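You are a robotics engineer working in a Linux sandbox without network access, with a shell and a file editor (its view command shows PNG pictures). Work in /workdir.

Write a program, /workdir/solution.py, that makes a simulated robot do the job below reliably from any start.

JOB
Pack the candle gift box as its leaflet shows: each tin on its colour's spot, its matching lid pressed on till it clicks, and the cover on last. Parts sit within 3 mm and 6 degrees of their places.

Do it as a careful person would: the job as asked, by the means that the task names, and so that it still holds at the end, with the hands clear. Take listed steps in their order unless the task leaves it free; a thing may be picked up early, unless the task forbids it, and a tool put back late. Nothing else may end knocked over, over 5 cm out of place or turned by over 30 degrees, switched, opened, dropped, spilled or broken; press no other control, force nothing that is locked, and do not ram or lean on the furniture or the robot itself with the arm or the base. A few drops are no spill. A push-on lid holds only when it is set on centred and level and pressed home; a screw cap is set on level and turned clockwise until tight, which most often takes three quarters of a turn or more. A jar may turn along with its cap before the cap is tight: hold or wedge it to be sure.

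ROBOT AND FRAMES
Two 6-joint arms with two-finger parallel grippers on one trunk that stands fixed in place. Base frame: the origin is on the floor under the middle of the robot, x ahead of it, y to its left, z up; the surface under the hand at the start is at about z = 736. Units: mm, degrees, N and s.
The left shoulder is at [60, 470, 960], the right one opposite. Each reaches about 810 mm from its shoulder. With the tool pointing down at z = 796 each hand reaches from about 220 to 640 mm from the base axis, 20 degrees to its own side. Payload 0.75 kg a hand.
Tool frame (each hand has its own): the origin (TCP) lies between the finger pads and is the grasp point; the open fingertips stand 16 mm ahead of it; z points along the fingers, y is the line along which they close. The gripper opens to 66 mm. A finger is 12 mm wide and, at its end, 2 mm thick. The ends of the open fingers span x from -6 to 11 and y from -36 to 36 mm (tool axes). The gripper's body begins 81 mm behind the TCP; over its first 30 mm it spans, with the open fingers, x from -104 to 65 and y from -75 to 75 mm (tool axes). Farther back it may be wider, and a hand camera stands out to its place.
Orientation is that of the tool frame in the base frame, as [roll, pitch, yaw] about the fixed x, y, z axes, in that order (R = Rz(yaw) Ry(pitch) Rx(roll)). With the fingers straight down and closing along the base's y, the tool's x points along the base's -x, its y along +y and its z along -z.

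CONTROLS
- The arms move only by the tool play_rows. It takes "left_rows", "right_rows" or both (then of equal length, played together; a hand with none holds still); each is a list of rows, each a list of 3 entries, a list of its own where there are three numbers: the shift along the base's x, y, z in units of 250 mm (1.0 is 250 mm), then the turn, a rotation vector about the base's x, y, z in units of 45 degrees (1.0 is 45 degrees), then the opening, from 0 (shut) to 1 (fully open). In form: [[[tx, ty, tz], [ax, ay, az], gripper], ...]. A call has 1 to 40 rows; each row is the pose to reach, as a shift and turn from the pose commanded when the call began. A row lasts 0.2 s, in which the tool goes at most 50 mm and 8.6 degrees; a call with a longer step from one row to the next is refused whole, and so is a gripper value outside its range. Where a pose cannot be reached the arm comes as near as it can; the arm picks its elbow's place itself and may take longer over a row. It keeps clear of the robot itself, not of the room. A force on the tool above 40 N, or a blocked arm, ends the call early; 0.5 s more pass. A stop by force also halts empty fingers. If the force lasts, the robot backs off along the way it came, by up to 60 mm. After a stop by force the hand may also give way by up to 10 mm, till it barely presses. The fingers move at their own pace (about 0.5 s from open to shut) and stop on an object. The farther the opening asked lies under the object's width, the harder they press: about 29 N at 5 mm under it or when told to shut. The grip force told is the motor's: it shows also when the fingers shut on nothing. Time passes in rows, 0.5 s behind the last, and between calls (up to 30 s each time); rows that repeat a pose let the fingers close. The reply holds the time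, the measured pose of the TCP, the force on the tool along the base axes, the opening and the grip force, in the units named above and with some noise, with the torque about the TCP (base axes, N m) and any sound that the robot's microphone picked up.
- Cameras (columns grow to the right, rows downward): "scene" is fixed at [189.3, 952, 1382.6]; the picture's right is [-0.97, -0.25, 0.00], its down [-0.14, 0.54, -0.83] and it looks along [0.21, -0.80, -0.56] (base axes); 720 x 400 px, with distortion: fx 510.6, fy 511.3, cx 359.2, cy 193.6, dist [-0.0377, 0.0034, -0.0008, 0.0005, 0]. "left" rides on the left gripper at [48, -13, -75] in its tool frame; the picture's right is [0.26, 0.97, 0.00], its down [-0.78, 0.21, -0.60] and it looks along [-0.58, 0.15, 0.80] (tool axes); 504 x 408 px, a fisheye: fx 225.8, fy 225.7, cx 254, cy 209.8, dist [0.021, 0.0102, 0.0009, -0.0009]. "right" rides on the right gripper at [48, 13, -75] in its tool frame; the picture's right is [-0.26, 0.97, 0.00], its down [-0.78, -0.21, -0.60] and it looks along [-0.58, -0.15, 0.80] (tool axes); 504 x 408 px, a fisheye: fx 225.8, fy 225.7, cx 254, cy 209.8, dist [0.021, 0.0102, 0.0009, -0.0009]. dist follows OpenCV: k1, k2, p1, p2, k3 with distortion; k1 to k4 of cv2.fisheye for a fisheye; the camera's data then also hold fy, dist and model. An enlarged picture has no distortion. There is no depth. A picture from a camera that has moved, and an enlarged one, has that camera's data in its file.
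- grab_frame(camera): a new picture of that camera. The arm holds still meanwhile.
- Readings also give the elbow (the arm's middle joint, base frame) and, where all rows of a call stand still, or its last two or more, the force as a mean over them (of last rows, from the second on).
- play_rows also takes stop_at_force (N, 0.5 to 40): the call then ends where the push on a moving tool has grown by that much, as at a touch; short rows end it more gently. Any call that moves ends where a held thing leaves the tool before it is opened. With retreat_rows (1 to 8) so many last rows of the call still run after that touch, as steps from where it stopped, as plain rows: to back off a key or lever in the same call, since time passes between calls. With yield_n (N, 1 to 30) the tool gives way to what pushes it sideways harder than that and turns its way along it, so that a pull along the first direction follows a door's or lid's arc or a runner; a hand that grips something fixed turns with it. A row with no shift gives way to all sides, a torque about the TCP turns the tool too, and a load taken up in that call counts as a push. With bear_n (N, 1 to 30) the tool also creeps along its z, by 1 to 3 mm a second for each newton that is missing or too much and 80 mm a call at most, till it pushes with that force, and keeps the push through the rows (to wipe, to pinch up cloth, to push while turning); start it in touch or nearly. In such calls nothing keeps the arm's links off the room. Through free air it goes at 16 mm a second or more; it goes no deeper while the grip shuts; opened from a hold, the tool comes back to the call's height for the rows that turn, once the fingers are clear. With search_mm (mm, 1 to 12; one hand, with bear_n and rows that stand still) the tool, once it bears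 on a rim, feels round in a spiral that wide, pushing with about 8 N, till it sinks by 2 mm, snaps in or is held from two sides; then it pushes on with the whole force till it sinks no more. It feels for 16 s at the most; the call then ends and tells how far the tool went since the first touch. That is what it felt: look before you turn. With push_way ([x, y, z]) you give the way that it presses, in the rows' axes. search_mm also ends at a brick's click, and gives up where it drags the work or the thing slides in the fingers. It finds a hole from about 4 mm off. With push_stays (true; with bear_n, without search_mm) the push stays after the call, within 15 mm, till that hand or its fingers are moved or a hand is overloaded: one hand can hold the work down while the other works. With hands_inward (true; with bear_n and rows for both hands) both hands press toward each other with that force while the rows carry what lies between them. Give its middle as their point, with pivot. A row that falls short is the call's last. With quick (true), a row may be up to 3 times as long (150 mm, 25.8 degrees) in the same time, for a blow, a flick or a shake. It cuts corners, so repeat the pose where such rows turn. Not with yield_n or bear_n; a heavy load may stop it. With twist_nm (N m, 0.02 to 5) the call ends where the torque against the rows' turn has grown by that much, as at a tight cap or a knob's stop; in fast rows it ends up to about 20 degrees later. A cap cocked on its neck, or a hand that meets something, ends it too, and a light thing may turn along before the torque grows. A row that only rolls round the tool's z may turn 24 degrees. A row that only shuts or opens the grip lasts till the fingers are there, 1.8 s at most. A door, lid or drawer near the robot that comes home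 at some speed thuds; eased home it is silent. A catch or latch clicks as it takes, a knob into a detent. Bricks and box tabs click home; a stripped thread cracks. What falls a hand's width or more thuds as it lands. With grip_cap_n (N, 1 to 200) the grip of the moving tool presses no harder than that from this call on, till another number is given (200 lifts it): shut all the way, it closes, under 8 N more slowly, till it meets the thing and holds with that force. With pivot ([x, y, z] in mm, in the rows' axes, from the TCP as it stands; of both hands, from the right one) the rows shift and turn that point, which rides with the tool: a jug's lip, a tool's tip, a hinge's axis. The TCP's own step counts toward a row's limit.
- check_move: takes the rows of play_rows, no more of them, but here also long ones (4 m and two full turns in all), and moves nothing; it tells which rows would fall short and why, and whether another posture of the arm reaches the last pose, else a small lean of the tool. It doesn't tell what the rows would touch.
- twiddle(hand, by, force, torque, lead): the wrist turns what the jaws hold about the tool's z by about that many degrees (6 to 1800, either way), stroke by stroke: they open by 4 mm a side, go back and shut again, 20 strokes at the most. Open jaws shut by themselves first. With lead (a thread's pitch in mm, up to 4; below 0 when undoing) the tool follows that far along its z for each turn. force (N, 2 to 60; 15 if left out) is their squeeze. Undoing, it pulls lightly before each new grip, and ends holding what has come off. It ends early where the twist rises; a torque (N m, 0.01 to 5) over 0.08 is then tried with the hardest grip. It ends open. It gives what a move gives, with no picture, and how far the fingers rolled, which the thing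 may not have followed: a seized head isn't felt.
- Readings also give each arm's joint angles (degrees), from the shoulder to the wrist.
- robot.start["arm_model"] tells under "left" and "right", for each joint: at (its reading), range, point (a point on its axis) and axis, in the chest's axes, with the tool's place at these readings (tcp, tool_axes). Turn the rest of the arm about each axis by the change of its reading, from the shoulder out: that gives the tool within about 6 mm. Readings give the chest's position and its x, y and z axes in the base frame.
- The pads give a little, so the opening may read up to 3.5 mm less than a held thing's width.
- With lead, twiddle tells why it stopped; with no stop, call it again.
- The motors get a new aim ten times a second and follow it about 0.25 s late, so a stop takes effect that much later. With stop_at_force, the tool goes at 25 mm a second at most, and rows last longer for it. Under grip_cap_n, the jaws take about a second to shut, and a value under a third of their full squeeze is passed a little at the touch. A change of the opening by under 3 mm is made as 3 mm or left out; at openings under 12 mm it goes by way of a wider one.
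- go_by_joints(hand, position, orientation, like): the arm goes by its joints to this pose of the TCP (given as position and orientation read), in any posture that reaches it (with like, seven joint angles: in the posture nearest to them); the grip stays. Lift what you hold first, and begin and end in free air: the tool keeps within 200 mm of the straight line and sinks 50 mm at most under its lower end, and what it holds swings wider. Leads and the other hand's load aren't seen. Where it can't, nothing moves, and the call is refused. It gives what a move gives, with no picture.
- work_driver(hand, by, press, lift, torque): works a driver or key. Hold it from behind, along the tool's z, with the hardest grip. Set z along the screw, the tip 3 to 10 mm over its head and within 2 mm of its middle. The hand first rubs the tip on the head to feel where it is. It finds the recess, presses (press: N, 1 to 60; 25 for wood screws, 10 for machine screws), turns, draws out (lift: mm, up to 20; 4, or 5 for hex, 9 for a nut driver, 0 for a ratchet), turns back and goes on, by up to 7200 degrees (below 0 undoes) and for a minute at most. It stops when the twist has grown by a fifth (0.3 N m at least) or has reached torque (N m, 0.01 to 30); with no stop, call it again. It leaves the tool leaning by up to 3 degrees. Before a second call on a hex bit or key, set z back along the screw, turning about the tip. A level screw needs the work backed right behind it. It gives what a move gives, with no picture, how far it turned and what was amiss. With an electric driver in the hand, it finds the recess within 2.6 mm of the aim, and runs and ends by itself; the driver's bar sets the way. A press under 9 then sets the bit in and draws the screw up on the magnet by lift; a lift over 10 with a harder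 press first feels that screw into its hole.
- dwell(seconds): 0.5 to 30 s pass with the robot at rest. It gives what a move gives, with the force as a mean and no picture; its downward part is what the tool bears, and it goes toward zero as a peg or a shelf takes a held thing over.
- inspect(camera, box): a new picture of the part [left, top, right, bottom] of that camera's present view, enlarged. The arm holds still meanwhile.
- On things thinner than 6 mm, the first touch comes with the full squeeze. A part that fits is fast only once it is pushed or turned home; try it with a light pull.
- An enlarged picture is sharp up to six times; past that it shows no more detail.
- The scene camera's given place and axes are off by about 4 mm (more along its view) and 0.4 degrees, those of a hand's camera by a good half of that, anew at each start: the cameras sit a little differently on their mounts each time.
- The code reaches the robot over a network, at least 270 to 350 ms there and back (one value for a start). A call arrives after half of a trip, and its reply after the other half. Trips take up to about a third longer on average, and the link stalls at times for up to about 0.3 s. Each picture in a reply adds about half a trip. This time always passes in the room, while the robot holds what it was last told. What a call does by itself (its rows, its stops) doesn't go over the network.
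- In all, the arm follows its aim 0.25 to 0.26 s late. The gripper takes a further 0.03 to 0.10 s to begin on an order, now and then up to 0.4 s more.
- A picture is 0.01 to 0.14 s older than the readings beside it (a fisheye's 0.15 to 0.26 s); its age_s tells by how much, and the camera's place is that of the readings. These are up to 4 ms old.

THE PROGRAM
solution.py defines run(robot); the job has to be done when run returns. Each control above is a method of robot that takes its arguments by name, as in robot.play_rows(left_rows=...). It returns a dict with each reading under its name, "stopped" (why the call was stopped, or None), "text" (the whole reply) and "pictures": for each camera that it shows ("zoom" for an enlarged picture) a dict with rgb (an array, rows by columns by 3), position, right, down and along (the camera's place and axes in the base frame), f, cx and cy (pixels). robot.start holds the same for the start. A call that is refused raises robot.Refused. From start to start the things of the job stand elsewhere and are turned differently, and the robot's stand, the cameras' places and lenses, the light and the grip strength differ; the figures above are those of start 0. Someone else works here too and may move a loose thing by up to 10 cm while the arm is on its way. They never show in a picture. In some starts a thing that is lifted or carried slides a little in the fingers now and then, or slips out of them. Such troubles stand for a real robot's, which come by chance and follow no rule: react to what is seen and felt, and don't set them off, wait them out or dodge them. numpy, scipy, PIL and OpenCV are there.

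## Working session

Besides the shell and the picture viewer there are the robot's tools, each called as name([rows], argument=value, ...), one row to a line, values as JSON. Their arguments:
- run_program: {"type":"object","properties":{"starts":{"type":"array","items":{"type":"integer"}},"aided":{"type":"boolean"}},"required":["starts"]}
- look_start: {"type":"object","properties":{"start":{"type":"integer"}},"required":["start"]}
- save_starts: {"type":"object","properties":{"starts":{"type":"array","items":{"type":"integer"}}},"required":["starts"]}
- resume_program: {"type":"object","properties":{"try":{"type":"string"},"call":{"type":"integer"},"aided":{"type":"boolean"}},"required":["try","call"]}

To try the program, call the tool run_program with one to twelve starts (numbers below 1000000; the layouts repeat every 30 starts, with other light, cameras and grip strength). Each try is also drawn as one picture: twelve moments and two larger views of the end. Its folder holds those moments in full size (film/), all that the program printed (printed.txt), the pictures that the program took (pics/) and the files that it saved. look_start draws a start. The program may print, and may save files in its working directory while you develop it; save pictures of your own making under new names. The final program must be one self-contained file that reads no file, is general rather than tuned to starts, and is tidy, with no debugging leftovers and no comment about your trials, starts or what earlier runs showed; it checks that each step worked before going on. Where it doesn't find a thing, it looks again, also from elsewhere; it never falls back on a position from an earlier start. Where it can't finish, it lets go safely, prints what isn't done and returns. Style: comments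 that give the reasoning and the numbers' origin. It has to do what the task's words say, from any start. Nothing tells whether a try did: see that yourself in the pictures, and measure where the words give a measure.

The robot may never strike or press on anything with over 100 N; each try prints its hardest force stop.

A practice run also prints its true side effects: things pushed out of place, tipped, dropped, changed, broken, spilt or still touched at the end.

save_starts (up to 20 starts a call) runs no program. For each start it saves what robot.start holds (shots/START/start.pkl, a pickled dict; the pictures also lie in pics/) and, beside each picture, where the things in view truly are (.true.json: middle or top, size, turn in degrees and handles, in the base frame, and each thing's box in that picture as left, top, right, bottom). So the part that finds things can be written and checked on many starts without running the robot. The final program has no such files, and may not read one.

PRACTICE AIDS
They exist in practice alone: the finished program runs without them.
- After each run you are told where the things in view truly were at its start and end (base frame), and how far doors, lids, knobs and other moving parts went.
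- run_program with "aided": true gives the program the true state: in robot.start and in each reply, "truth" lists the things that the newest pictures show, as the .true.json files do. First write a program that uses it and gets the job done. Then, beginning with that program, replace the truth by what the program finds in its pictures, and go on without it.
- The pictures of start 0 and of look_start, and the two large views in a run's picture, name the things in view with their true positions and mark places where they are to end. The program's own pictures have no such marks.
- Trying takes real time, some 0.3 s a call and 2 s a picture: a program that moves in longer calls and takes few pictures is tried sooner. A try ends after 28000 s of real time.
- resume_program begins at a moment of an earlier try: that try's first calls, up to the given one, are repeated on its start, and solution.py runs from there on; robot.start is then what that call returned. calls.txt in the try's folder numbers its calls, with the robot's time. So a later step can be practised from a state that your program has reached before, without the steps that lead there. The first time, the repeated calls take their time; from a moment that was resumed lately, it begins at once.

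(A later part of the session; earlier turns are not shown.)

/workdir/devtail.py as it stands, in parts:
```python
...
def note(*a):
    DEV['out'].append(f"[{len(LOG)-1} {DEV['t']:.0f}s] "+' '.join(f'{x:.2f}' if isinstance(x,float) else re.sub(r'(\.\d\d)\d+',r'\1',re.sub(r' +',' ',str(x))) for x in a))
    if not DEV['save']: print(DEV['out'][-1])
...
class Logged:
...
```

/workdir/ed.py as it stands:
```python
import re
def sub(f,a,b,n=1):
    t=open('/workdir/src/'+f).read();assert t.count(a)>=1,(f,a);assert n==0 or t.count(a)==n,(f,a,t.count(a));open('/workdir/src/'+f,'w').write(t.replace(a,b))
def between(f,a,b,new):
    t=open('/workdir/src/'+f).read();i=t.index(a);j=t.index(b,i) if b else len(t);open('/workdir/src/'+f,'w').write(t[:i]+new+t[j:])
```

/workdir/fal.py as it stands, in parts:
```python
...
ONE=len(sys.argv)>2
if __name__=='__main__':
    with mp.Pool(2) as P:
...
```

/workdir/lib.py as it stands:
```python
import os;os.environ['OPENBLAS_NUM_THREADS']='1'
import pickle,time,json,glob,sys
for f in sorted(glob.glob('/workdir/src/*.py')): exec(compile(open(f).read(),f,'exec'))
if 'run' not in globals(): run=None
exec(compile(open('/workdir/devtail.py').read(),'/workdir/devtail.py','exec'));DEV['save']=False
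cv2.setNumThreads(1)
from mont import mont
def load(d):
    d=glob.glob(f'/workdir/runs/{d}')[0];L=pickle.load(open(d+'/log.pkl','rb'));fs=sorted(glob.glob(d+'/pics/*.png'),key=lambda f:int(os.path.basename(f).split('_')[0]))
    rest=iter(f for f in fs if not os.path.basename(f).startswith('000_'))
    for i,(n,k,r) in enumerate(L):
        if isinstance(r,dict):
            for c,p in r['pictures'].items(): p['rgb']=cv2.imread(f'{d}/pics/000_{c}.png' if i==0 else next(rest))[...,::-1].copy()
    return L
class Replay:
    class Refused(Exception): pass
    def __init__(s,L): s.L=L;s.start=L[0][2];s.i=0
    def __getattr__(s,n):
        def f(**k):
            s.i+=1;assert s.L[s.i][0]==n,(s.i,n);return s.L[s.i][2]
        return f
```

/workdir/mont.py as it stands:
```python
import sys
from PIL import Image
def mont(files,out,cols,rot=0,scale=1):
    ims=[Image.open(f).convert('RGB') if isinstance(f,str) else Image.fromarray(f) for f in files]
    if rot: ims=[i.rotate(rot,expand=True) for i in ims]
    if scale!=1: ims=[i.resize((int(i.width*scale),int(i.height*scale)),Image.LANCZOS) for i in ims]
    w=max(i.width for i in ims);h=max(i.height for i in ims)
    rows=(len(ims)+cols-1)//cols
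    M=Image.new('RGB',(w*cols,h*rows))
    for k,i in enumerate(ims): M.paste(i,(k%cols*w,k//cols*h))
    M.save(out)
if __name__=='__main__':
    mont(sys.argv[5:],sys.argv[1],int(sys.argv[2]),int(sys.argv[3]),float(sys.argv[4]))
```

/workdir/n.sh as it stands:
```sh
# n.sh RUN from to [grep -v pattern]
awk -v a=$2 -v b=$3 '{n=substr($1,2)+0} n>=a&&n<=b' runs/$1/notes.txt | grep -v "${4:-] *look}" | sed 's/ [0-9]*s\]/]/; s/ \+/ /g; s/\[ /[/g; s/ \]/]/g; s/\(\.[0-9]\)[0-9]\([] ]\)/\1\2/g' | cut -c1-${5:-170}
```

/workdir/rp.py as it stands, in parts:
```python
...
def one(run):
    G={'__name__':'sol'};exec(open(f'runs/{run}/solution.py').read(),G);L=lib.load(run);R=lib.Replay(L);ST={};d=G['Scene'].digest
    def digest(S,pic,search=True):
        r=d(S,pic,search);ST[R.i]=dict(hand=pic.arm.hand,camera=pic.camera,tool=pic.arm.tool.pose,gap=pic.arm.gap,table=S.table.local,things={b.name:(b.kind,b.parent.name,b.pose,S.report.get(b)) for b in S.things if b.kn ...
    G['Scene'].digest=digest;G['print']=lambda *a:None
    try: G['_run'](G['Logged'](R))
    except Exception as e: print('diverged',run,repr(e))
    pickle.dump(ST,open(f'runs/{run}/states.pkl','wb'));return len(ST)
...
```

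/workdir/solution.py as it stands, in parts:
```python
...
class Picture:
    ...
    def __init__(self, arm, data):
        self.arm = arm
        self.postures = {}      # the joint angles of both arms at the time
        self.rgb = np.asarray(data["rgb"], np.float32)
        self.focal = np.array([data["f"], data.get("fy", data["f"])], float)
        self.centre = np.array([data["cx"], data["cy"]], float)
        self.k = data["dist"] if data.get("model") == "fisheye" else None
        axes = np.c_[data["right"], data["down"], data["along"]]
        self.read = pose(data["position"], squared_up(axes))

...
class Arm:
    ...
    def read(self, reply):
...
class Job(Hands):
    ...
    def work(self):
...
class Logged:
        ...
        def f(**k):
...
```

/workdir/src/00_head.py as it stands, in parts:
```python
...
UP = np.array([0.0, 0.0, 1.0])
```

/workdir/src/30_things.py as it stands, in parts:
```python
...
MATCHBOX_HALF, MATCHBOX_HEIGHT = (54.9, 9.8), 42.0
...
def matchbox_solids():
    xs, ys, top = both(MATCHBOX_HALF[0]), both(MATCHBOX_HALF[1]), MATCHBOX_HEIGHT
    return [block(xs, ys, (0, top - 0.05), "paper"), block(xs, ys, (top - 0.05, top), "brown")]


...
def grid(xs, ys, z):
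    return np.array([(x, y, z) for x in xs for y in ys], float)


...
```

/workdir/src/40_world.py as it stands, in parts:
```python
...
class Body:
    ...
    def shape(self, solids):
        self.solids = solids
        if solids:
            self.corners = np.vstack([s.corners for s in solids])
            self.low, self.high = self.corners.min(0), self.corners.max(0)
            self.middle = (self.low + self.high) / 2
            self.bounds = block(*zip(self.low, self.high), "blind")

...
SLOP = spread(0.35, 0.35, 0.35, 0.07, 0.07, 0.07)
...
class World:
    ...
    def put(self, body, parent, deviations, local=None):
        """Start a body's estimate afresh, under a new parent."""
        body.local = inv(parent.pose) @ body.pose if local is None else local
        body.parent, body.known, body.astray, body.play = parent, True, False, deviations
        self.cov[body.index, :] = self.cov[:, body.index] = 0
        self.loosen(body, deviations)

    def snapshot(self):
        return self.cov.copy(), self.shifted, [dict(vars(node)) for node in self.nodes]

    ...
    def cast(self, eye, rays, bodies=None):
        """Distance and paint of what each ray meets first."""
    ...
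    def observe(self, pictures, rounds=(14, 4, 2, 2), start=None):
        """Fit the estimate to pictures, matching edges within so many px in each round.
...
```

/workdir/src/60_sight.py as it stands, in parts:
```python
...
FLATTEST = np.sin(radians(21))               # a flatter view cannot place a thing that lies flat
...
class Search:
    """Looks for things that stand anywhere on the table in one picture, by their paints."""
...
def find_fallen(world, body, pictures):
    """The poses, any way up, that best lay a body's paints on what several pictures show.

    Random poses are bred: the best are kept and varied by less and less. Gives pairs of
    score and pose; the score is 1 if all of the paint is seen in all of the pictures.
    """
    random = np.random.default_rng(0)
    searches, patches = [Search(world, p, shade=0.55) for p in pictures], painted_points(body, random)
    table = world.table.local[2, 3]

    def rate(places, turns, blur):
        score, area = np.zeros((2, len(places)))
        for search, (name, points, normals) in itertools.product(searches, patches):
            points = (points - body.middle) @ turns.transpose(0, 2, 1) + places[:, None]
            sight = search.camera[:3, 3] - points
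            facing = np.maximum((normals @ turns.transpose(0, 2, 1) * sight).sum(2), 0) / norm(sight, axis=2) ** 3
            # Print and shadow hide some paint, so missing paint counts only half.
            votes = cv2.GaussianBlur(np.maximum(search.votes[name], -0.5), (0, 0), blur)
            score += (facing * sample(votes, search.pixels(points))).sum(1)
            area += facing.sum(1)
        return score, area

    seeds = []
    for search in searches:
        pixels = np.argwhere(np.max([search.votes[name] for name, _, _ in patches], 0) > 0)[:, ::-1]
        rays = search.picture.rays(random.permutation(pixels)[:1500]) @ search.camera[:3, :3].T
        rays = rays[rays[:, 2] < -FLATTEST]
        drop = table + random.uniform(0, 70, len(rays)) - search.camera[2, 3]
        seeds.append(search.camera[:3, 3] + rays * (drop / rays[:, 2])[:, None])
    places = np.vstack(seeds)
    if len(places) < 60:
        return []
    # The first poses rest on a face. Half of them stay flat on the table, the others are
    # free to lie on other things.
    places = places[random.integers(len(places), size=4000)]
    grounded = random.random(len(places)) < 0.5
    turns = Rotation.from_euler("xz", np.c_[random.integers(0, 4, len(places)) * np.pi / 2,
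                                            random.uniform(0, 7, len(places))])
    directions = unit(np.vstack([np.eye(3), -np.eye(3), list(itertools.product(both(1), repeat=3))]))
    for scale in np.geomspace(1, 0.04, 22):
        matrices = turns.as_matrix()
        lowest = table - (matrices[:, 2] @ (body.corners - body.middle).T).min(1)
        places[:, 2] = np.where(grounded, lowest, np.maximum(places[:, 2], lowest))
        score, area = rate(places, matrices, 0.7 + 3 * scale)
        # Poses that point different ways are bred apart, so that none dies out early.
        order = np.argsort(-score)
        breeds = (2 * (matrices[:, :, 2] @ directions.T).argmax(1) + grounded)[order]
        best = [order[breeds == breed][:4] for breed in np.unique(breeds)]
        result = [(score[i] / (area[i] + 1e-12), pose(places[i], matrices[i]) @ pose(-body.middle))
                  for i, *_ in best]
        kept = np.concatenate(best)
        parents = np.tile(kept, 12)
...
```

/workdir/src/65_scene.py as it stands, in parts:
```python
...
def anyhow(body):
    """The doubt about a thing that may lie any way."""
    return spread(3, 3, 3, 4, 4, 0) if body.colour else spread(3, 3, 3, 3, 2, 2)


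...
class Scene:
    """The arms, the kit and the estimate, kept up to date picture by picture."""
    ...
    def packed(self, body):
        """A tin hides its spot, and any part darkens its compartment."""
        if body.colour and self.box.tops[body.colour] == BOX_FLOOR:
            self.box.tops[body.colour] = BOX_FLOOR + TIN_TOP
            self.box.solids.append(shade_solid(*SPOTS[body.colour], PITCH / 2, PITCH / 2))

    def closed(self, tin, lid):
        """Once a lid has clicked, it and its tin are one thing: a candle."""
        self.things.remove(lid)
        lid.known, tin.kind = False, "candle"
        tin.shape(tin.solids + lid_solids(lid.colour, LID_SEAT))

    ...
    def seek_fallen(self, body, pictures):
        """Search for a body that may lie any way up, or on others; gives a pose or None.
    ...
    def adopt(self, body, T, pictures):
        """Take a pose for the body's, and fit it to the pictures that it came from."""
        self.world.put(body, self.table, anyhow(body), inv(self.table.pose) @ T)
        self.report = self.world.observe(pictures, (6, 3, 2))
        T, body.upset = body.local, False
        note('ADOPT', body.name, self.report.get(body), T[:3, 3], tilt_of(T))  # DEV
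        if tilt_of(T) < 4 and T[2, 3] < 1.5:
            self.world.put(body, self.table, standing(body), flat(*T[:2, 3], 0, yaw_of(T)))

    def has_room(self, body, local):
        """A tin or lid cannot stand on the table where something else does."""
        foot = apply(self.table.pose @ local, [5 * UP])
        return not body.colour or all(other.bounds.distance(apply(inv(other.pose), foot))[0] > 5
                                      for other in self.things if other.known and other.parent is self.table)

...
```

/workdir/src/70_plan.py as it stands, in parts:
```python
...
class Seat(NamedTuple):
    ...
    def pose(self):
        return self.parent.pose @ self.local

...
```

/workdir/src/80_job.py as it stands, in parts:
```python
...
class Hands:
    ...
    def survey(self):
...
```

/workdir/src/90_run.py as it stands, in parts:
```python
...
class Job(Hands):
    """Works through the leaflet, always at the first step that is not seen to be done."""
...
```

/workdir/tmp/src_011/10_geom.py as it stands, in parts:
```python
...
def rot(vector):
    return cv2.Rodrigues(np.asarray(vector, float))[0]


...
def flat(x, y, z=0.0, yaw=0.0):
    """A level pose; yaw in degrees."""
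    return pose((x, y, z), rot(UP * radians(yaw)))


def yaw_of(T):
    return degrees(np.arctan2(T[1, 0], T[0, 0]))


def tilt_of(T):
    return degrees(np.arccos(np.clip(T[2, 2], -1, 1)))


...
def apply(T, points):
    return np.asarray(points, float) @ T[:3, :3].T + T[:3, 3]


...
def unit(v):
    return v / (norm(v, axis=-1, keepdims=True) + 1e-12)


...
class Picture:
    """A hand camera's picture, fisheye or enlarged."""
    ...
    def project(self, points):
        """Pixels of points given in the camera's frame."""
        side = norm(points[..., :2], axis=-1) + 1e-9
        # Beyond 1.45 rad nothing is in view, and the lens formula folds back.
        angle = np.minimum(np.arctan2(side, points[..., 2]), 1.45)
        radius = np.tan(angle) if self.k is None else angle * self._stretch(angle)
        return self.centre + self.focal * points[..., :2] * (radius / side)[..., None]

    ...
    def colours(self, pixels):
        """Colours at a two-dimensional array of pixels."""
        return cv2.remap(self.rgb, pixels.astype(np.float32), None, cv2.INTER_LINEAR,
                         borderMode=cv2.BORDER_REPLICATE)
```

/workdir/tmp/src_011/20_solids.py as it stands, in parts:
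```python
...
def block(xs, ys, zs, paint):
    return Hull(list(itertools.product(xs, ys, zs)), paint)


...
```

```bash
cd /workdir && bash n.sh 019_start36 699 729 zzz 210; cat ov.py; python ov.py 019_start36 699 705 712 716 721 723; cp tmp/v.png tmp/v1.png; python ov.py 019_start30 831 834 837 910 912 915
```

```text
[699] look left 1.2s jump [-1.2 -0.6 -0.3 -0.1 0.1 -0.] err [5.3 -5.3] spread 1.2 dz -1.0 missed [('matchbox', 93, 0.0), ('orange tin', 39, 0.12)]
[699] FALLEN matchbox 3 0.8 (array([472.04, 129.65, 801.1]), 89.78)
[699] ADOPT matchbox (113, 0.84) [484.2 146.6 57.0] 89.72
[699] FIND orange tin [473.9 129.4 768.9]
[701] look left 0.2s jump [0.1 0.5 0.1 0.1 0. -0.] err [5. -5.4] spread 2.6 dz -1.0 missed []
[701] FALLEN orange tin 1 0.3 False
[703] look left 0.2s jump [0. 0.7 -0.2 0. -0. 0.] err [4.9 -5.7] spread 2.7 dz -1.0 missed []
[703] PLAN matchbox 10.3 ('left', 90, 'table', array([401., 270.]), 90)
[703] MOVE matchbox
[705] look left 0.4s jump [-0.9 -0.2 0.6 -0. -0. -0.1] err [4.7 -5.6] spread 2.7 dz -1.0 missed [('green tin', 34, 0.44)]
[707] look left 0.4s jump [0. -0.2 -0.2 -0.1 0. -0.] err [4.7 -5.6] spread 2.6 dz -1.0 missed [('green tin', 36, 0.44)]
[707] settle 0 [0.4 1.6 2.5 0.2 -0.2 0.2]
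[708] settle 0 [0.2 0.8 -0.2 -0.1 -0.1 0.2]
[709] gripped matchbox 41.3 [-0.9 -1.0 0.8 -0.1 -0.0 -0.2] [-0.9 0.1 2.1]
[712] look left 0.2s jump [-0.5 -0.5 -0.3 0. -0. 0.1] err [5.4 -5.1] spread 2.3 dz -1.0 missed []
[712] own (104, 0.91) None off [-11.4 15.1 0.5 -0.2 0.1 -1.0] slid [0.3 0.2 0.2 -0.2 -0.2 -0.0] 41.3 [0.4 -1.1 1.2]
[714] look left 0.1s jump [0. 0.2 -0.1 0. -0. -0.] err [5.8 -5.] spread 2.3 dz -1.0 missed []
[714] own (110, 0.96) None off [-4.9 2.2 -0.5 -0.2 0.2 -1.0] slid [0.3 0.2 0.3 -0.2 -0.2 -0.0] 41.3 [0. -0.8 1.6]
[714] settle 0 [-0.6 -3.0 -2.1 -1.0 -0.0 -0.3]
[715] settle 1 [0.0 -0.5 -0.6 -0.1 0.0 0.1]
[716] down -1.5 short -0.2 [0.3 -0.4 1.8]
[717] look left 0.1s jump [0.2 0.1 0.1 0. -0. 0.] err [6.1 -5.1] spread 2.1 dz -1.0 missed []
[717] own (107, 0.97) None off [0.1 -1.9 -0.4 0.0 0.0 -0.2] slid [0.3 0.2 0.3 -0.2 -0.2 -0.0] 41.3 [0.3 -0.4 1.8]
[721] look left 1.2s jump [0.4 -0.3 -0.1 0. 0.1 -0.1] err [6. -5.6] spread 6.1 dz -1.0 missed []
[721] own (106, 0.44) None off [-3.8 -5.9 1.3 5.3 2.6 -3.5] slid None 66.0 [-0.7 1. -3.1]
[721] gauge (110, 0.43) [1.0 0.1 -0.0 1.4 -0.0 -0.3]
[721] placed matchbox [6.3 -5.7 60.3]
[721] PLAN matchbox 3.0 ('left', 90, 'table', array([391., 230.]), 90)
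[721] MOVE matchbox
[723] REFIT 2 [('matchbox', (89, 0.21), (88, 0.42))]
[723] look left 1.1s jump [0.3 0.3 0.2 0. -0. 0.] err [5.6 -5.5] spread 6.5 dz -1.0 missed []
[725] look left 1.2s jump [-0.7 -0.1 0.1 0. -0. 0.1] err [5.2 -5.3] spread 3.4 dz -1.0 missed [('matchbox', 87, 0.31)]
[725] settle 0 [0.1 0.5 -0.0 -0.5 -0.5 -0.6]
[726] settle 0 [2.1 0.1 0.6 -0.1 -0.2 0.1]
[727] settle 1 [0.7 0.1 0.4 0.0 0.2 -0.1]
[728] gripped matchbox 0.0 [2.5 -0.9 2.2 -0.2 -0.2 0.0] [-0.9 0. 0.4]
[728] TROUBLE the fingers did not close well on the matchbox
[729] FIND matchbox [378.6 277.6 796.6]
import sys,pickle,cv2
from mont import mont
O=pickle.load(open(f'runs/{sys.argv[1]}/ov.pkl','rb'));k=[int(a) for a in sys.argv[2:]]
n=len(k);mont([cv2.imdecode(O[i],1)[...,::-1].copy() for i in k],'tmp/v.png',1 if n==1 else 2 if n<5 else 3,scale=1 if n==1 else .75 if n<5 else .55)Traceback (most recent call last):
  File "/workdir/ov.py", line 4, in <module>
    n=len(k);mont([cv2.imdecode(O[i],1)[...,::-1].copy() for i in k],'tmp/v.png',1 if n==1 else 2 if n<5 else 3,scale=1 if n==1 else .75 if n<5 else .55)
                                ~^^^
KeyError: 716
Traceback (most recent call last):
  File "/workdir/ov.py", line 4, in <module>
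    n=len(k);mont([cv2.imdecode(O[i],1)[...,::-1].copy() for i in k],'tmp/v.png',1 if n==1 else 2 if n<5 else 3,scale=1 if n==1 else .75 if n<5 else .55)
                                ~^^^
KeyError: 831
```

View /workdir/tmp/v1.png

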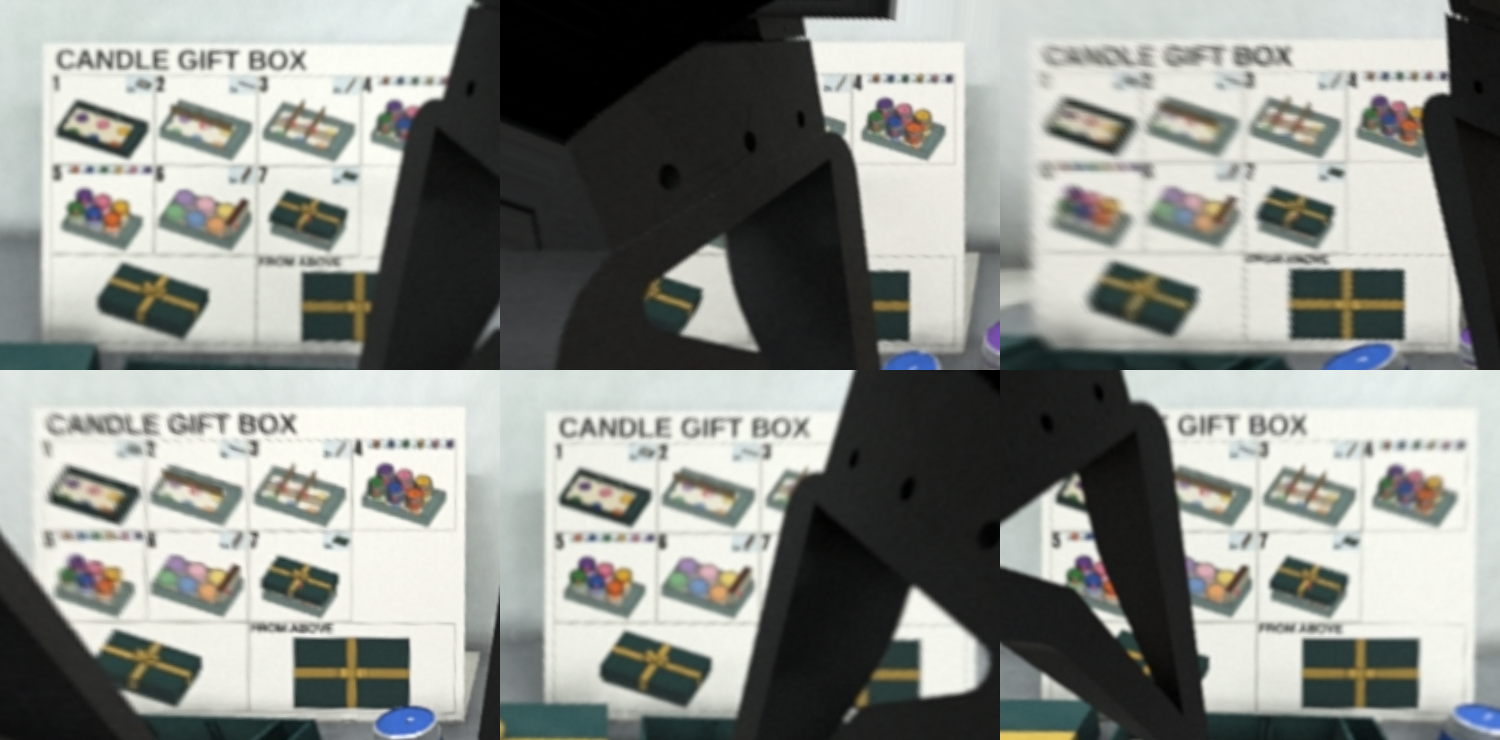

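```bash
cd /workdir && sed -i 's/k=\[int(a) for a in sys.argv\[2:\]\]/k=[min(O,key=lambda i:abs(i-int(a))) for a in sys.argv[2:]];print(k)/' ov.py; python ov.py 019_start36 699 717 721 723 731 735; cp tmp/v.png tmp/v1.png; python ov.py 019_start30 832 835 837 911 913 915; python - <<'E'
import cv2,numpy as np
a=cv2.imread('tmp/v1.png');b=cv2.imread('tmp/v.png');cv2.imwrite('tmp/v.png',cv2.resize(np.vstack([a,b[:b.shape[0]//2]]),None,fx=.85,fy=.85,interpolation=cv2.INTER_AREA))
E
```

```text
[699, 717, 721, 723, 731, 735]
[832, 835, 837, 910, 913, 915]
```

View /workdir/tmp/v.png

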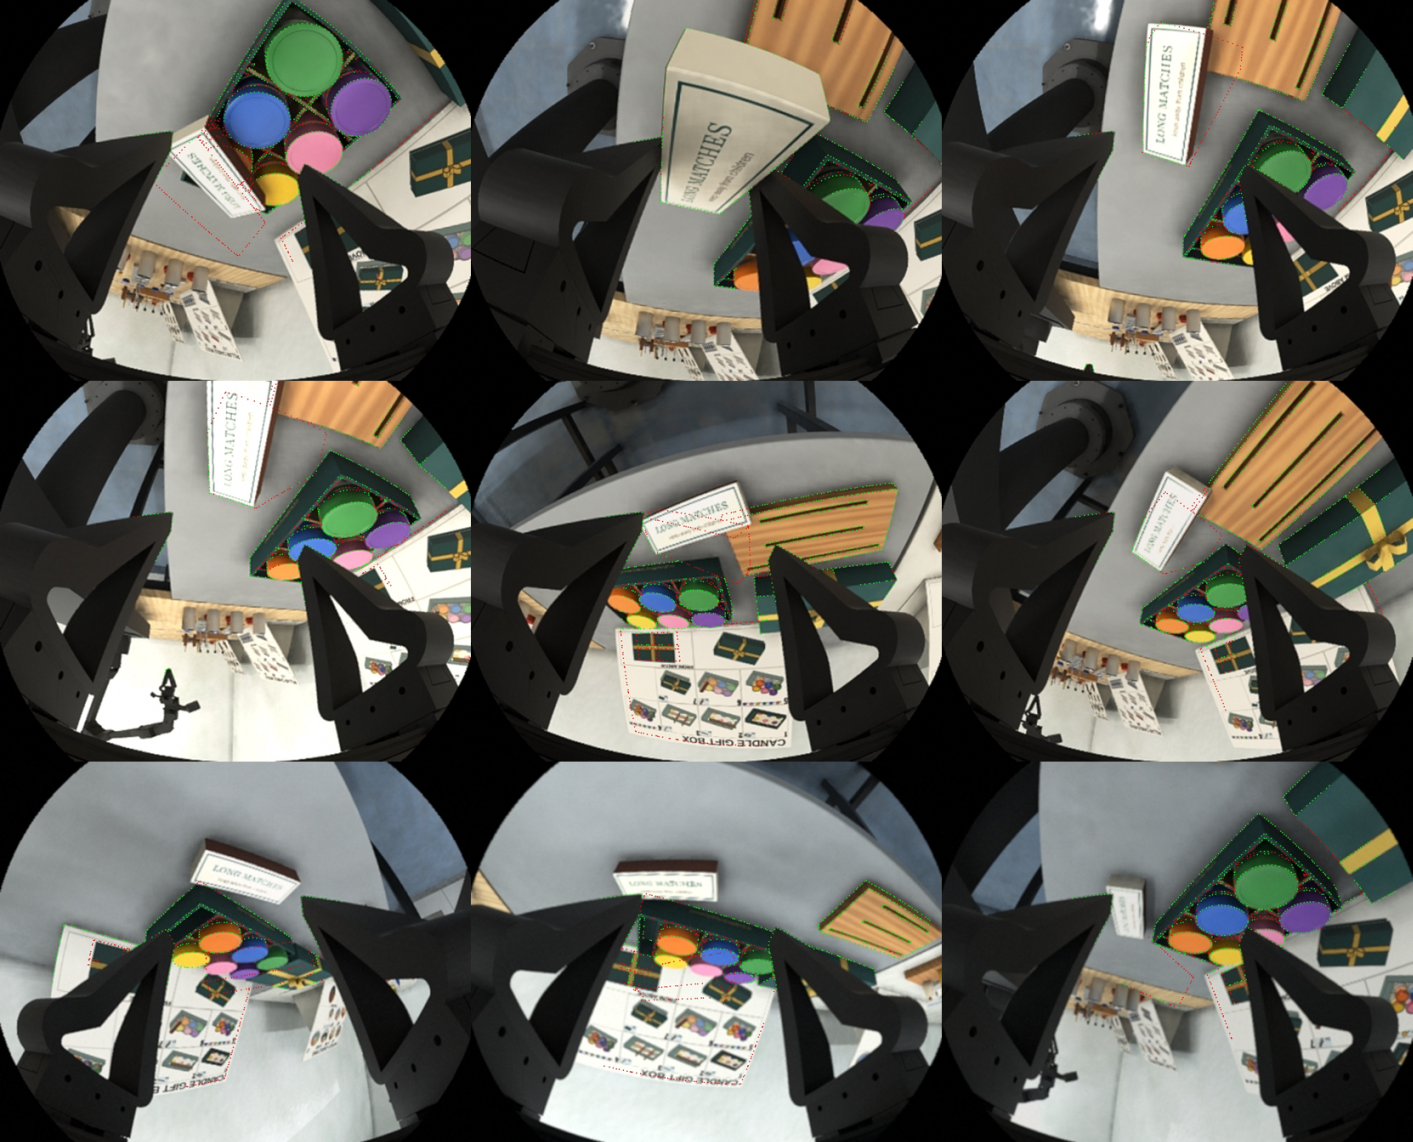

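```bash
cd /workdir && cat fal.py; cat rp.py | head -20; cat > rr.py <<'E'
"""replay a run with its own solution.py up to the calls where seek_fallen is used with 3 pictures; pickle the cases"""
import os;os.environ['OPENBLAS_NUM_THREADS']='1'
import sys,pickle,glob,lib,numpy as np,multiprocessing as mp
def one(run):
    G={'__name__':'sol'};exec(open(f'runs/{run}/solution.py').read(),G);cases=[];f=G['Scene'].seek_fallen
    def sf(S,body,pics):
        if len(pics)==3 and body.kind=='matchbox':
            W=S.world;cases.append(dict(call=len(G['LOG'])-1,truth=G['DEV']['truth']['matchbox'],cov=W.cov.copy(),
              nodes=[dict(offsets=n.offsets) if hasattr(n,'offsets') else dict(local=n.local,known=n.known,parent=n.parent and W.nodes.index(n.parent),kind=getattr(n,'kind',None)) for n in W.nodes],
              pics=[(p.arm.hand,{k:v for k,v in vars(p).items() if k not in('arm','postures')},{a.hand:q for a,q in p.postures.items()}) for p in pics]))
        return f(S,body,pics)
    G['Scene'].seek_fallen=sf;J=G['Job'](G['Logged'](lib.Replay(lib.load(run))));J.contents_in_order=lambda:1/0
    try: J.work()
    except Exception as e: print(run,len(G['LOG']),repr(e))
    pickle.dump(cases,open(f'tmp/cases_{run}.pkl','wb'));return run,[c['call'] for c in cases]
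with mp.Pool(2) as P:
    for r in P.imap(one,sys.argv[1:]): print(*r)
E
time python rr.py 019_start30 019_start36 019_start33 019_start37 019_start41 019_start43 | grep -v Setback
```

```text
"""offline test of the search for fallen things on the logged episodes"""
from lib import *
import multiprocessing as mp
def episodes(run):
    looks=[]
    for l in open(f'runs/{run}/notes.txt'):
        m=re.match(r'\[(\d+) \d+s\] +(\w+) (.*)',l)
        if m and m[2]=='look': looks.append(int(m[1]))
        if m and m[2]=='FALLEN' and (k:=re.match(r'(\w+ tin) ([123]) ',m[3])): yield k[1],looks[-int(k[2]):]
def one(run):
    DEV['save']=True;LOG.clear();DEV['truth']={};L=load(run);J=Job(Logged(Replay(L)));S=J.scene;W=J.world;J.survey();tr=DEV['truth'];out=[]
    kn=[b for b in S.things if b.known and b.name in tr];X=np.array([tr[b.name]['centre'][:2] for b in kn])@(1,1j);Y=np.array([b.pose[:2,3] for b in kn])@(1,1j)
    g=(X-X.mean()).conj()@(Y-Y.mean());g/=abs(g);o=Y.mean()-g*X.mean();G=flat(o.real,o.imag,S.table.local[2,3]-tr['box']['foot_top_z'][0],np.angle(g,1));S.leaflet.worth=0;cnt={}
    for name,idx in episodes(run):
        if (len(idx)==1)!=ONE: continue
        cnt[name]=cnt.get(name,0)+1
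        if cnt[name]>(12 if ONE else 3): continue
        for n,k,r in L[:idx[-1]+1]:
            for t in isinstance(r,dict) and r.get('truth') or []: tr[tname(t['name'])]=t
        body=next(b for b in S.things if b.name==name)
        for b in S.things:
            if b.kind=='divider': W.put(b,S.box,J.seats[b].play,J.seats[b].local)
            elif b.name in tr and b is not body:
                t=tr[b.name];T=G@flat(*t['centre'][:2],t['foot_top_z'][0],t['yaw']);W.put(b,S.table,standing(b)/2,inv(S.table.pose)@T)
        S.things.remove(body);body.known=False;pics=[]
        for i in idx:
            r=L[i][2];last=next(x for _,_,x in L[i::-1] if 'left_position' in x)
            for a in J.arms.values(): a.read(last);a.set_fingers()
            h=L[i][1]['camera'];pics.append(S.digest(S.take(J.arms[h],r['pictures'][h])))
        S.things.append(body);t0=time.process_time();t=tr[name];c=apply(G,t['centre'])
        out.append(f"{run[4:]} {name[:3]} {idx[-1]} tilt {t['tilt']}: "+test(S,body,pics,lambda T:f"{norm(apply(T,body.middle)-c):.0f}/{tilt_of(T):.0f}")+f' {time.process_time()-t0:.0f}s')
    return '\n'.join(out)
def test(S,body,pics,err):
    T=S.seek_fallen(body,pics);return DEV['out'][-1].split()[6]+' '+('-' if T is None else err(T))
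ONE=len(sys.argv)>2
if __name__=='__main__':
    with mp.Pool(2) as P:
        for r in P.imap(one,[os.path.basename(d) for d in sorted(glob.glob('runs/'+sys.argv[1]))]): print(r,flush=True)
"""rp.py RUN...: replay the run's own solution.py, saving the state of all bodies at each look to RUN/states.pkl"""
import sys,pickle,multiprocessing as mp
import lib
def one(run):
    G={'__name__':'sol'};exec(open(f'runs/{run}/solution.py').read(),G);L=lib.load(run);R=lib.Replay(L);ST={};d=G['Scene'].digest
    def digest(S,pic,search=True):
        r=d(S,pic,search);ST[R.i]=dict(hand=pic.arm.hand,camera=pic.camera,tool=pic.arm.tool.pose,gap=pic.arm.gap,table=S.table.local,things={b.name:(b.kind,b.parent.name,b.pose,S.report.get(b)) for b in S.things if b.known});return r
    G['Scene'].digest=digest;G['print']=lambda *a:None
    try: G['_run'](G['Logged'](R))
    except Exception as e: print('diverged',run,repr(e))
    pickle.dump(ST,open(f'runs/{run}/states.pkl','wb'));return len(ST)
if __name__=='__main__':
    with mp.Pool(2) as P: print(P.map(one,sys.argv[1:]))
Still running in the background as job /tmp/bash_jobs.1000/32c8581265ea (pid 7470).
```

```bash
cd /workdir && tail -12 /tmp/bash_jobs.1000/32c8581265ea/stdout | cut -c1-200; cat > mb.py <<'E'
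from lib import *
import multiprocessing as mp
def restore(run,c):
    L=pickle.load(open(f'runs/{run}/log.pkl','rb'));st=L[0][2]
    for p in st['pictures'].values(): p['rgb']=np.zeros((408,504,3))
    S=Scene(Replay(L));W=S.world;W.cov=c['cov'];S.album=None;W.slop=SLOP;S.leaflet.worth=0
    for n,d in zip(W.nodes,c['nodes']):
        if 'offsets' in d: n.offsets=d['offsets'];continue
        n.local,n.known,n.parent=d['local'],d['known'],None if d['parent'] is None else W.nodes[d['parent']]
        if d['kind']=='candle': S.closed(n,S.lids[n.colour]);S.packed(n)
    pics=[]
    for h,v,q in c['pics']:
        p=Picture.__new__(Picture);vars(p).update(v);p.arm=S.arms[h];p.postures={S.arms[k]:x for k,x in q.items()};pics.append(p)
    b=[t for n,k,r in L[:c['call']+1] for t in r.get('truth') or [] if t['name']=='teal gift box'][-1]
    return S,pics,apply(S.box.pose@inv(flat(*b['centre'][:2],b['foot_top_z'][0],b['yaw'])),c['truth']['centre'])
def one(a):
    DEV['save']=True;S,pics,c=restore(*a);b=S.matchbox;b.astray=True;t0=time.process_time();T=S.seek_fallen(b,pics);ims=[];x=''
    if T is not None:
        S.adopt(b,T,pics);T=b.pose;x=[o for o in DEV['out'][-3:] if 'PRINT' in o]
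        for p in pics:
            s=np.sign(apply(inv(T),p.camera[:3,3])[1]);X,Z=np.meshgrid(np.arange(-60,60,.7),np.arange(47,-5,-.7))
            ims.append(p.colours(p.project(apply(inv(p.camera)@T,np.dstack([-s*X,s*9.8+0*X,Z])))).astype(np.uint8))
    return f"{a[0][9:]} {a[1]['call']} true {a[1]['truth']['tilt']} "+[o for o in DEV['out'] if 'FALLEN' in o][-1].split()[5]+(' -' if T is None else f" {norm(apply(T,b.middle)-c):.0f}mm/{tilt_of(T):.0f}")+f' {time.process_time()-t0:.0f}s {x}',ims
if __name__=='__main__':
    A=[(f[10:-4],c) for f in sorted(glob.glob('tmp/cases_*')) for c in pickle.load(open(f,'rb'))[:4]];ims=[]
    with mp.Pool(2) as P:
        for r,i in P.imap(one,A): print(r,flush=True);ims+=i
    mont(ims,'tmp/v.png',6)
E
python mb.py
```

```text
    with mp.Pool(2) as P: print(P.map(one,sys.argv[1:]))
019_start30 989 ZeroDivisionError('division by zero')
019_start37 686 ZeroDivisionError('division by zero')
019_start43 845 ZeroDivisionError('division by zero')
019_start33 1032 ZeroDivisionError('division by zero')
019_start41 777 ZeroDivisionError('division by zero')
019_start30 [837, 876, 915]
019_start36 [699]
019_start33 [836, 886, 924]
019_start37 [657]
019_start41 [721]
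019_start43 [725]
30 837 true 90 0.33 - 23s 
30 876 true 90 0.33 - 19s 
30 915 true 90 0.91 1mm/91 13s []
33 836 true 0 0.75 1mm/0 10s []
33 886 true 0 0.77 3mm/1 13s []
33 924 true 90 0.41 39mm/96 16s []
36 699 true 90 0.81 1mm/90 6s []
37 657 true 0 0.84 1mm/0 10s []
41 721 true 33 0.91 84mm/0 13s []
43 725 true 115 0.72 1mm/65 11s []
```

View /workdir/tmp/v.png

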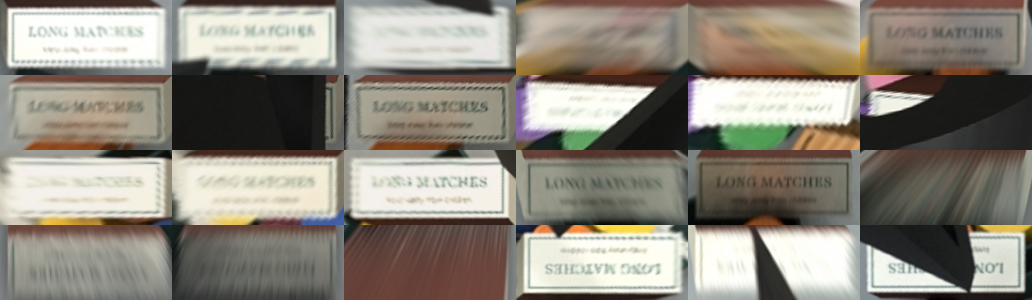

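```bash
cd /workdir && python - <<'E'
from mb import *
ims=[]
for run,k in (('019_start30',0),('019_start33',2)):
    S,pics,c=restore(run,pickle.load(open(f'tmp/cases_{run}.pkl','rb'))[k]);b=S.matchbox;b.known=False
    print([(round(s,2),(apply(T,b.middle)-c).round().tolist(),round(tilt_of(T))) for s,T in find_fallen(S.world,b,pics)[:8]])
    for p in pics:
        se=Search(S.world,p,.55);im=p.rgb.astype(np.uint8);im[se.votes['brown']>0]=(255,0,0);ims.append(im)
mont(ims,'tmp/v.png',3,scale=.9)
E
```

```text
[(0.99, [-3.0, -48.0, 33.0], 149), (0.97, [15.0, -69.0, 11.0], 180), (0.97, [-7.0, -55.0, 45.0], 144), (0.83, [-48.0, -58.0, -0.0], 90), (0.83, [-48.0, -57.0, -0.0], 90), (0.83, [-47.0, -61.0, -0.0], 90), (0.8, [85.0, 94.0, 60.0], 81), (0.76, [113.0, 80.0, 49.0], 92)]
[(0.7, [-45.0, -56.0, -8.0], 39), (0.69, [-27.0, -17.0, -10.0], 90), (0.69, [-39.0, -52.0, -17.0], 55), (0.65, [13.0, 16.0, -11.0], 90), (0.59, [64.0, -10.0, -4.0], 126), (0.49, [53.0, 10.0, 10.0], 145), (0.45, [-11.0, -42.0, 29.0], 102), (0.45, [-10.0, -42.0, 28.0], 102)]
```

View /workdir/tmp/v.png

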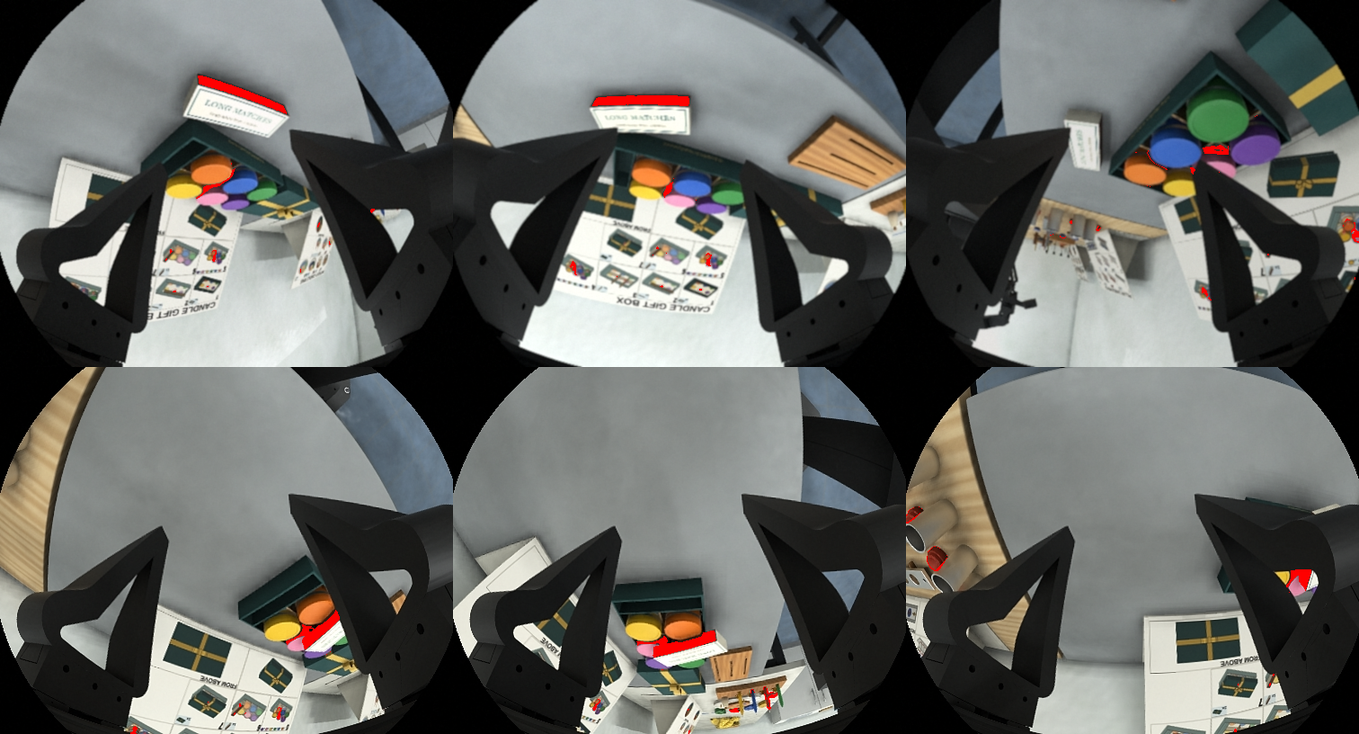

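```bash
cd /workdir && cat > tmp/d.py <<'E'
import sys;sys.path.insert(0,'/workdir')
from mb import *
for run,k in (('019_start30',0),('019_start33',2)):
    S,pics,c=restore(run,pickle.load(open(f'tmp/cases_{run}.pkl','rb'))[k]);b=S.matchbox;b.known=False;W=S.world;now=W.snapshot();print(c)
    for s,T in find_fallen(S.world,b,pics)[:14]:
        W.put(b,S.table,anyhow(b),inv(S.table.pose)@T);W.observe(pics,(16,6,3,2));r=[W.observe([p],(2,)).get(b,(0,0)) for p in pics]
        print(round(s,2),apply(T,b.middle).round(),round(tilt_of(T)),round(yaw_of(T)),np.array(r).ravel());W.restore(now)
E
python tmp/d.py | sed 's/  */ /g'
```

```text
[418.58 110.68 743.72]
0.99 [416. 63. 777.] 149 -73 [100. 0.03 47. 0. 30. 0. ]
0.97 [434. 41. 755.] 180 -78 [84. 0.07 31. 0. 31. 0. ]
0.97 [412. 56. 789.] 144 -92 [92. 0.11 21. 0.31 33. 0.15]
0.83 [371. 53. 744.] 90 -130 [74. 0. 92. 0. 13. 0.]
0.83 [371. 54. 744.] 90 -131 [70. 0.03 84. 0.02 16. 0.16]
0.83 [372. 49. 744.] 90 -124 [74. 0. 85. 0.04 12. 0.04]
0.8 [504. 205. 804.] 81 -80 [47. 0.09 59. 0. 67. 0.11]
0.76 [531. 191. 792.] 92 -42 [47. 0.07 46. 0.07 21. 0.04]
0.75 [529. 189. 788.] 87 -52 [42. 0.09 35. 0.18 24. 0.02]
0.16 [556. 190. 765.] 102 31 [18. 0.09 21. 0.02 19. 0.02]
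0.15 [545. 184. 757.] 55 -175 [19. 0.16 16. 0.12 14. 0.31]
0.12 [563. 192. 758.] 89 35 [ 0. 0. 6. 0.14 15. 0.08]
0.11 [563. 190. 768.] 101 -29 [21. 0.23 23. 0.09 25. 0.16]
0.1 [565. 190. 761.] 86 -32 [7. 0.43 8. 0.5 7. 0.29]
[483.57 140.61 799.1 ]
0.7 [439. 85. 791.] 39 147 [18. 0. 62. 0.01 28. 0. ]
0.69 [457. 123. 789.] 90 139 [19. 0. 59. 0.1 4. 0. ]
0.69 [444. 89. 783.] 55 161 [29. 0. 69. 0.01 25. 0. ]
0.65 [497. 156. 788.] 90 -126 [ 2. 0. 42. 0.29 0. 0. ]
0.59 [547. 131. 795.] 126 -132 [41. 0.07 36. 0.11 0. 0. ]
0.49 [537. 151. 809.] 145 0 [27. 0.07 60. 0. 0. 0. ]
0.45 [473. 98. 828.] 102 31 [25. 0.76 87. 0.41 0. 0. ]
0.45 [474. 98. 828.] 102 30 [26. 0.65 77. 0.44 0. 0. ]
0.44 [493. 134. 795.] 71 26 [20. 0.38 50. 0.26 0. 0. ]
0.44 [541. 133. 783.] 69 84 [42. 0.13 36. 0.02 0. 0. ]
0.4 [486. 108. 790.] 17 -157 [22. 0.03 57. 0.04 0. 0. ]
0.35 [507. 144. 797.] 104 -57 [37. 0.19 57. 0.12 0. 0. ]
0.32 [509. 142. 793.] 92 -57 [39. 0.17 51. 0.16 0. 0. ]
0.31 [560. 157. 751.] 90 2 [12. 0.33 6. 0.17 0. 0. ]
```

```bash
cd /workdir && python - <<'E'
from ed import *
between('60_sight.py','    seeds = []\n','    directions = unit(','''    seeds = []
    for search in searches:
        pixels = np.argwhere(np.max([search.votes[name] for name, _, _ in patches], 0) > 0)[:, ::-1]
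        rays = search.picture.rays(random.permutation(pixels)[:1500]) @ search.camera[:3, :3].T
        seeds += [(search.camera[:3, 3], ray) for ray in rays if ray[2] < -FLATTEST]
    if len(seeds) < 60:
        return []
    # The first poses rest on a face, with some painted point on a line of sight to that paint.
    # Half of them stay flat on the table, the others are free to lie on other things.
    count = 6000
    eyes, rays = random.choice(seeds, count).transpose(1, 0, 2)
    grounded = random.random(count) < 0.5
    turns = Rotation.from_euler("xz", np.c_[random.integers(0, 4, count) * np.pi / 2, random.uniform(0, 7, count)])
    painted = turns.apply(random.choice(np.vstack([points for _, points, _ in patches]), count) - body.middle)
    heights = lowest(turns.as_matrix()) + random.uniform(0, 50, count) * ~grounded + painted[:, 2]
    places = eyes + rays * ((heights - eyes[:, 2]) / rays[:, 2])[:, None] - painted
''')
sub('60_sight.py','''        lowest = table - (matrices[:, 2] @ (body.corners - body.middle).T).min(1)
        places[:, 2] = np.where(grounded, lowest, np.maximum(places[:, 2], lowest))
''','''        places[:, 2] = np.maximum(places[:, 2] * ~grounded, lowest(matrices))
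''')
sub('60_sight.py','''    table = world.table.local[2, 3]

    def rate''','''
    def lowest(turns):
        return world.table.local[2, 3] - (turns[:, 2] @ (body.corners - body.middle).T).min(1)

    def rate''')
sub('30_things.py','''    return [block(xs, ys, (0, top - 0.05), "paper"), block(xs, ys, (top - 0.05, top), "brown")]''','''    strikers = [block(xs, ys, zs, "brown") for zs in ((0, 0.05), (top - 0.05, top))]
    return [block(xs, ys, (0.05, top - 0.05), "paper")] + strikers''')
E
python mb.py
```

```text
30 837 true 90 0.89 1mm/91 6s []
30 876 true 90 0.87 1mm/91 6s []
30 915 true 90 0.87 1mm/91 7s []
33 836 true 0 0.77 1mm/180 7s []
33 886 true 0 0.80 2mm/0 7s []
33 924 true 90 0.61 0mm/90 9s []
36 699 true 90 0.80 1mm/90 6s []
37 657 true 0 0.85 1mm/0 6s []
41 721 true 33 0.91 84mm/0 12s []
43 725 true 115 0.81 1mm/65 7s []
```

```bash
cd /workdir && cat > tmp/d.py <<'E'
import sys;sys.path.insert(0,'/workdir')
from lib import *
DEV['save']=True;ims=[]
for run in ('018_start44','018_start34'):
  L=load(run);J=Job(Logged(Replay(L)));S=J.scene;keep={};c=S.calibrate;W=J.world
  def cal(): keep['a']=S.album;c()
  S.calibrate=cal;J.survey();b=S.matchbox
  for i,p in enumerate(keep['a']):
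    sn=W.snapshot();r=W.observe([p],(2,));C=p.arm.lens.pose;T=b.pose;W.restore(sn);e=apply(inv(T),C[:3,3]);s=np.sign(e[1])
    if r.get(b,(0,0))[0]<40: continue
    X,Z=np.meshgrid(np.arange(-60,60,.7),np.arange(47,-5,-.7));im=p.colours(p.project(apply(inv(C)@T,np.dstack([-s*X,s*9.8+0*X,Z])))).astype(np.uint8);cv2.putText(im,f'{unit(e)[1]:.2f}',(0,10),0,.4,(255,0,0));ims.append(im)
    X,Z=np.meshgrid(np.arange(-38,38,.7),np.arange(6,37,2));v=p.colours(p.project(apply(inv(C)@T,np.dstack([-s*X,s*9.8+0*X,Z]))))[...,0].mean(1)
    if abs(unit(e)[1])>.25 and norm(e)<300: print(round(unit(e)[1],2),(100*v/v.max()).round())
mont(ims,'tmp/v.png',6)
E
python tmp/d.py | sed 's/  */ /g'
```

```text
0.42 [ 74. 77. 77. 76. 82. 88. 91. 89. 84. 82. 83. 89. 96. 99. 100. 95.]
0.35 [ 91. 94. 94. 95. 96. 99. 100. 97. 92. 88. 88. 91. 95. 98. 97. 93.]
0.31 [ 73. 76. 78. 80. 83. 86. 89. 88. 85. 83. 84. 89. 95. 99. 100. 97.]
```

View /workdir/tmp/v.png

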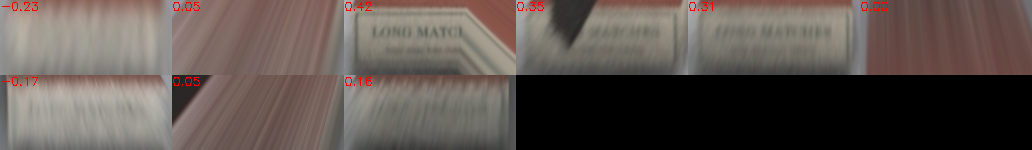

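```bash
cd /workdir && python - <<'E'
from ed import *
sub('65_scene.py','''        T, body.upset = body.local, False
''','''        if body is self.matchbox and self.upside_down(pictures):
            body.local = body.local @ pose(UP * MATCHBOX_HEIGHT, rot((np.pi, 0, 0)))
        T, body.upset = body.local, False
''')
sub('65_scene.py','''    def has_room(self, body, local):''','''    def upside_down(self, pictures):
        """Both narrow sides of the matchbox are brown; only its lettering tells which is the top.

        The large letters darken the third of four even bands on its broad faces. A third
        difference picks that out from the shading. If no face shows, the upper side is the top.
        """
        T = self.matchbox.pose
        evidence = 0.01 * T[2, 2]
        for picture in pictures:
            eye, camera = picture.camera[:3, 3], inv(picture.camera)
            facing = unit(eye - apply(T, self.matchbox.middle)) @ T[:3, 1]
            bands = apply(T, [grid(range(-38, 39), [np.sign(facing) * MATCHBOX_HALF[1]], z)
                              for z in np.linspace(10, 32, 4)])
            sight = bands.reshape(-1, 3) - eye
            shown = (self.world.cast(eye, unit(sight))[0] > norm(sight, axis=1) - 1).reshape(4, -1).all(0)
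            light = np.log(picture.colours(picture.project(apply(camera, bands)))[..., 0] + 1)
            evidence += abs(facing) * np.mean((-1, 3, -3, 1) @ light * shown)
            note('PRINT', facing, shown.mean(), np.mean((-1, 3, -3, 1) @ light * shown))  # DEV
        return evidence < 0

    def has_room(self, body, local):''')
E
sed -i "s/x=\[o for o in DEV\['out'\]\[-3:\] if 'PRINT' in o\]/x=[o.split('PRINT')[1] for o in DEV['out'][-5:] if 'PRINT' in o]/" mb.py; python mb.py
```

```text
30 837 true 90 0.89 1mm/91 6s [' -0.72 1.00 0.46', ' -0.69 1.00 0.54', ' -0.56 1.00 0.42']
30 876 true 90 0.87 1mm/91 7s [' -0.72 1.00 0.51', ' -0.69 1.00 0.65', ' -0.56 1.00 0.28']
30 915 true 90 0.87 1mm/91 7s [' 0.72 1.00 0.41', ' 0.70 1.00 0.59', ' 0.56 1.00 0.37']
33 836 true 0 0.77 1mm/0 7s [' -0.31 0.95 -0.46', ' 0.29 1.00 -0.43', ' -0.62 1.00 -0.77']
33 886 true 0 0.80 2mm/0 7s [' -0.44 1.00 0.71', ' -0.66 1.00 -0.02', ' -0.58 0.79 0.65']
33 924 true 90 0.61 0mm/90 8s [' -0.45 0.00 0.00', ' -0.44 1.00 -0.29', ' -0.51 0.00 0.00']
36 699 true 90 0.80 1mm/90 6s [' 0.48 1.00 0.27', ' 0.48 1.00 0.47', ' 0.69 1.00 0.52']
37 657 true 0 0.85 1mm/0 6s [' 0.40 1.00 0.75', ' -0.55 0.73 0.53', ' -0.12 1.00 0.02']
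41 721 true 33 0.91 85mm/180 12s [' -0.21 1.00 -0.04', ' 0.24 0.70 -0.22', ' 0.01 0.00 0.00']
43 725 true 115 0.81 1mm/115 7s [' -0.78 1.00 -0.53', ' -0.24 1.00 -0.09', ' -0.93 0.23 -0.18']
```

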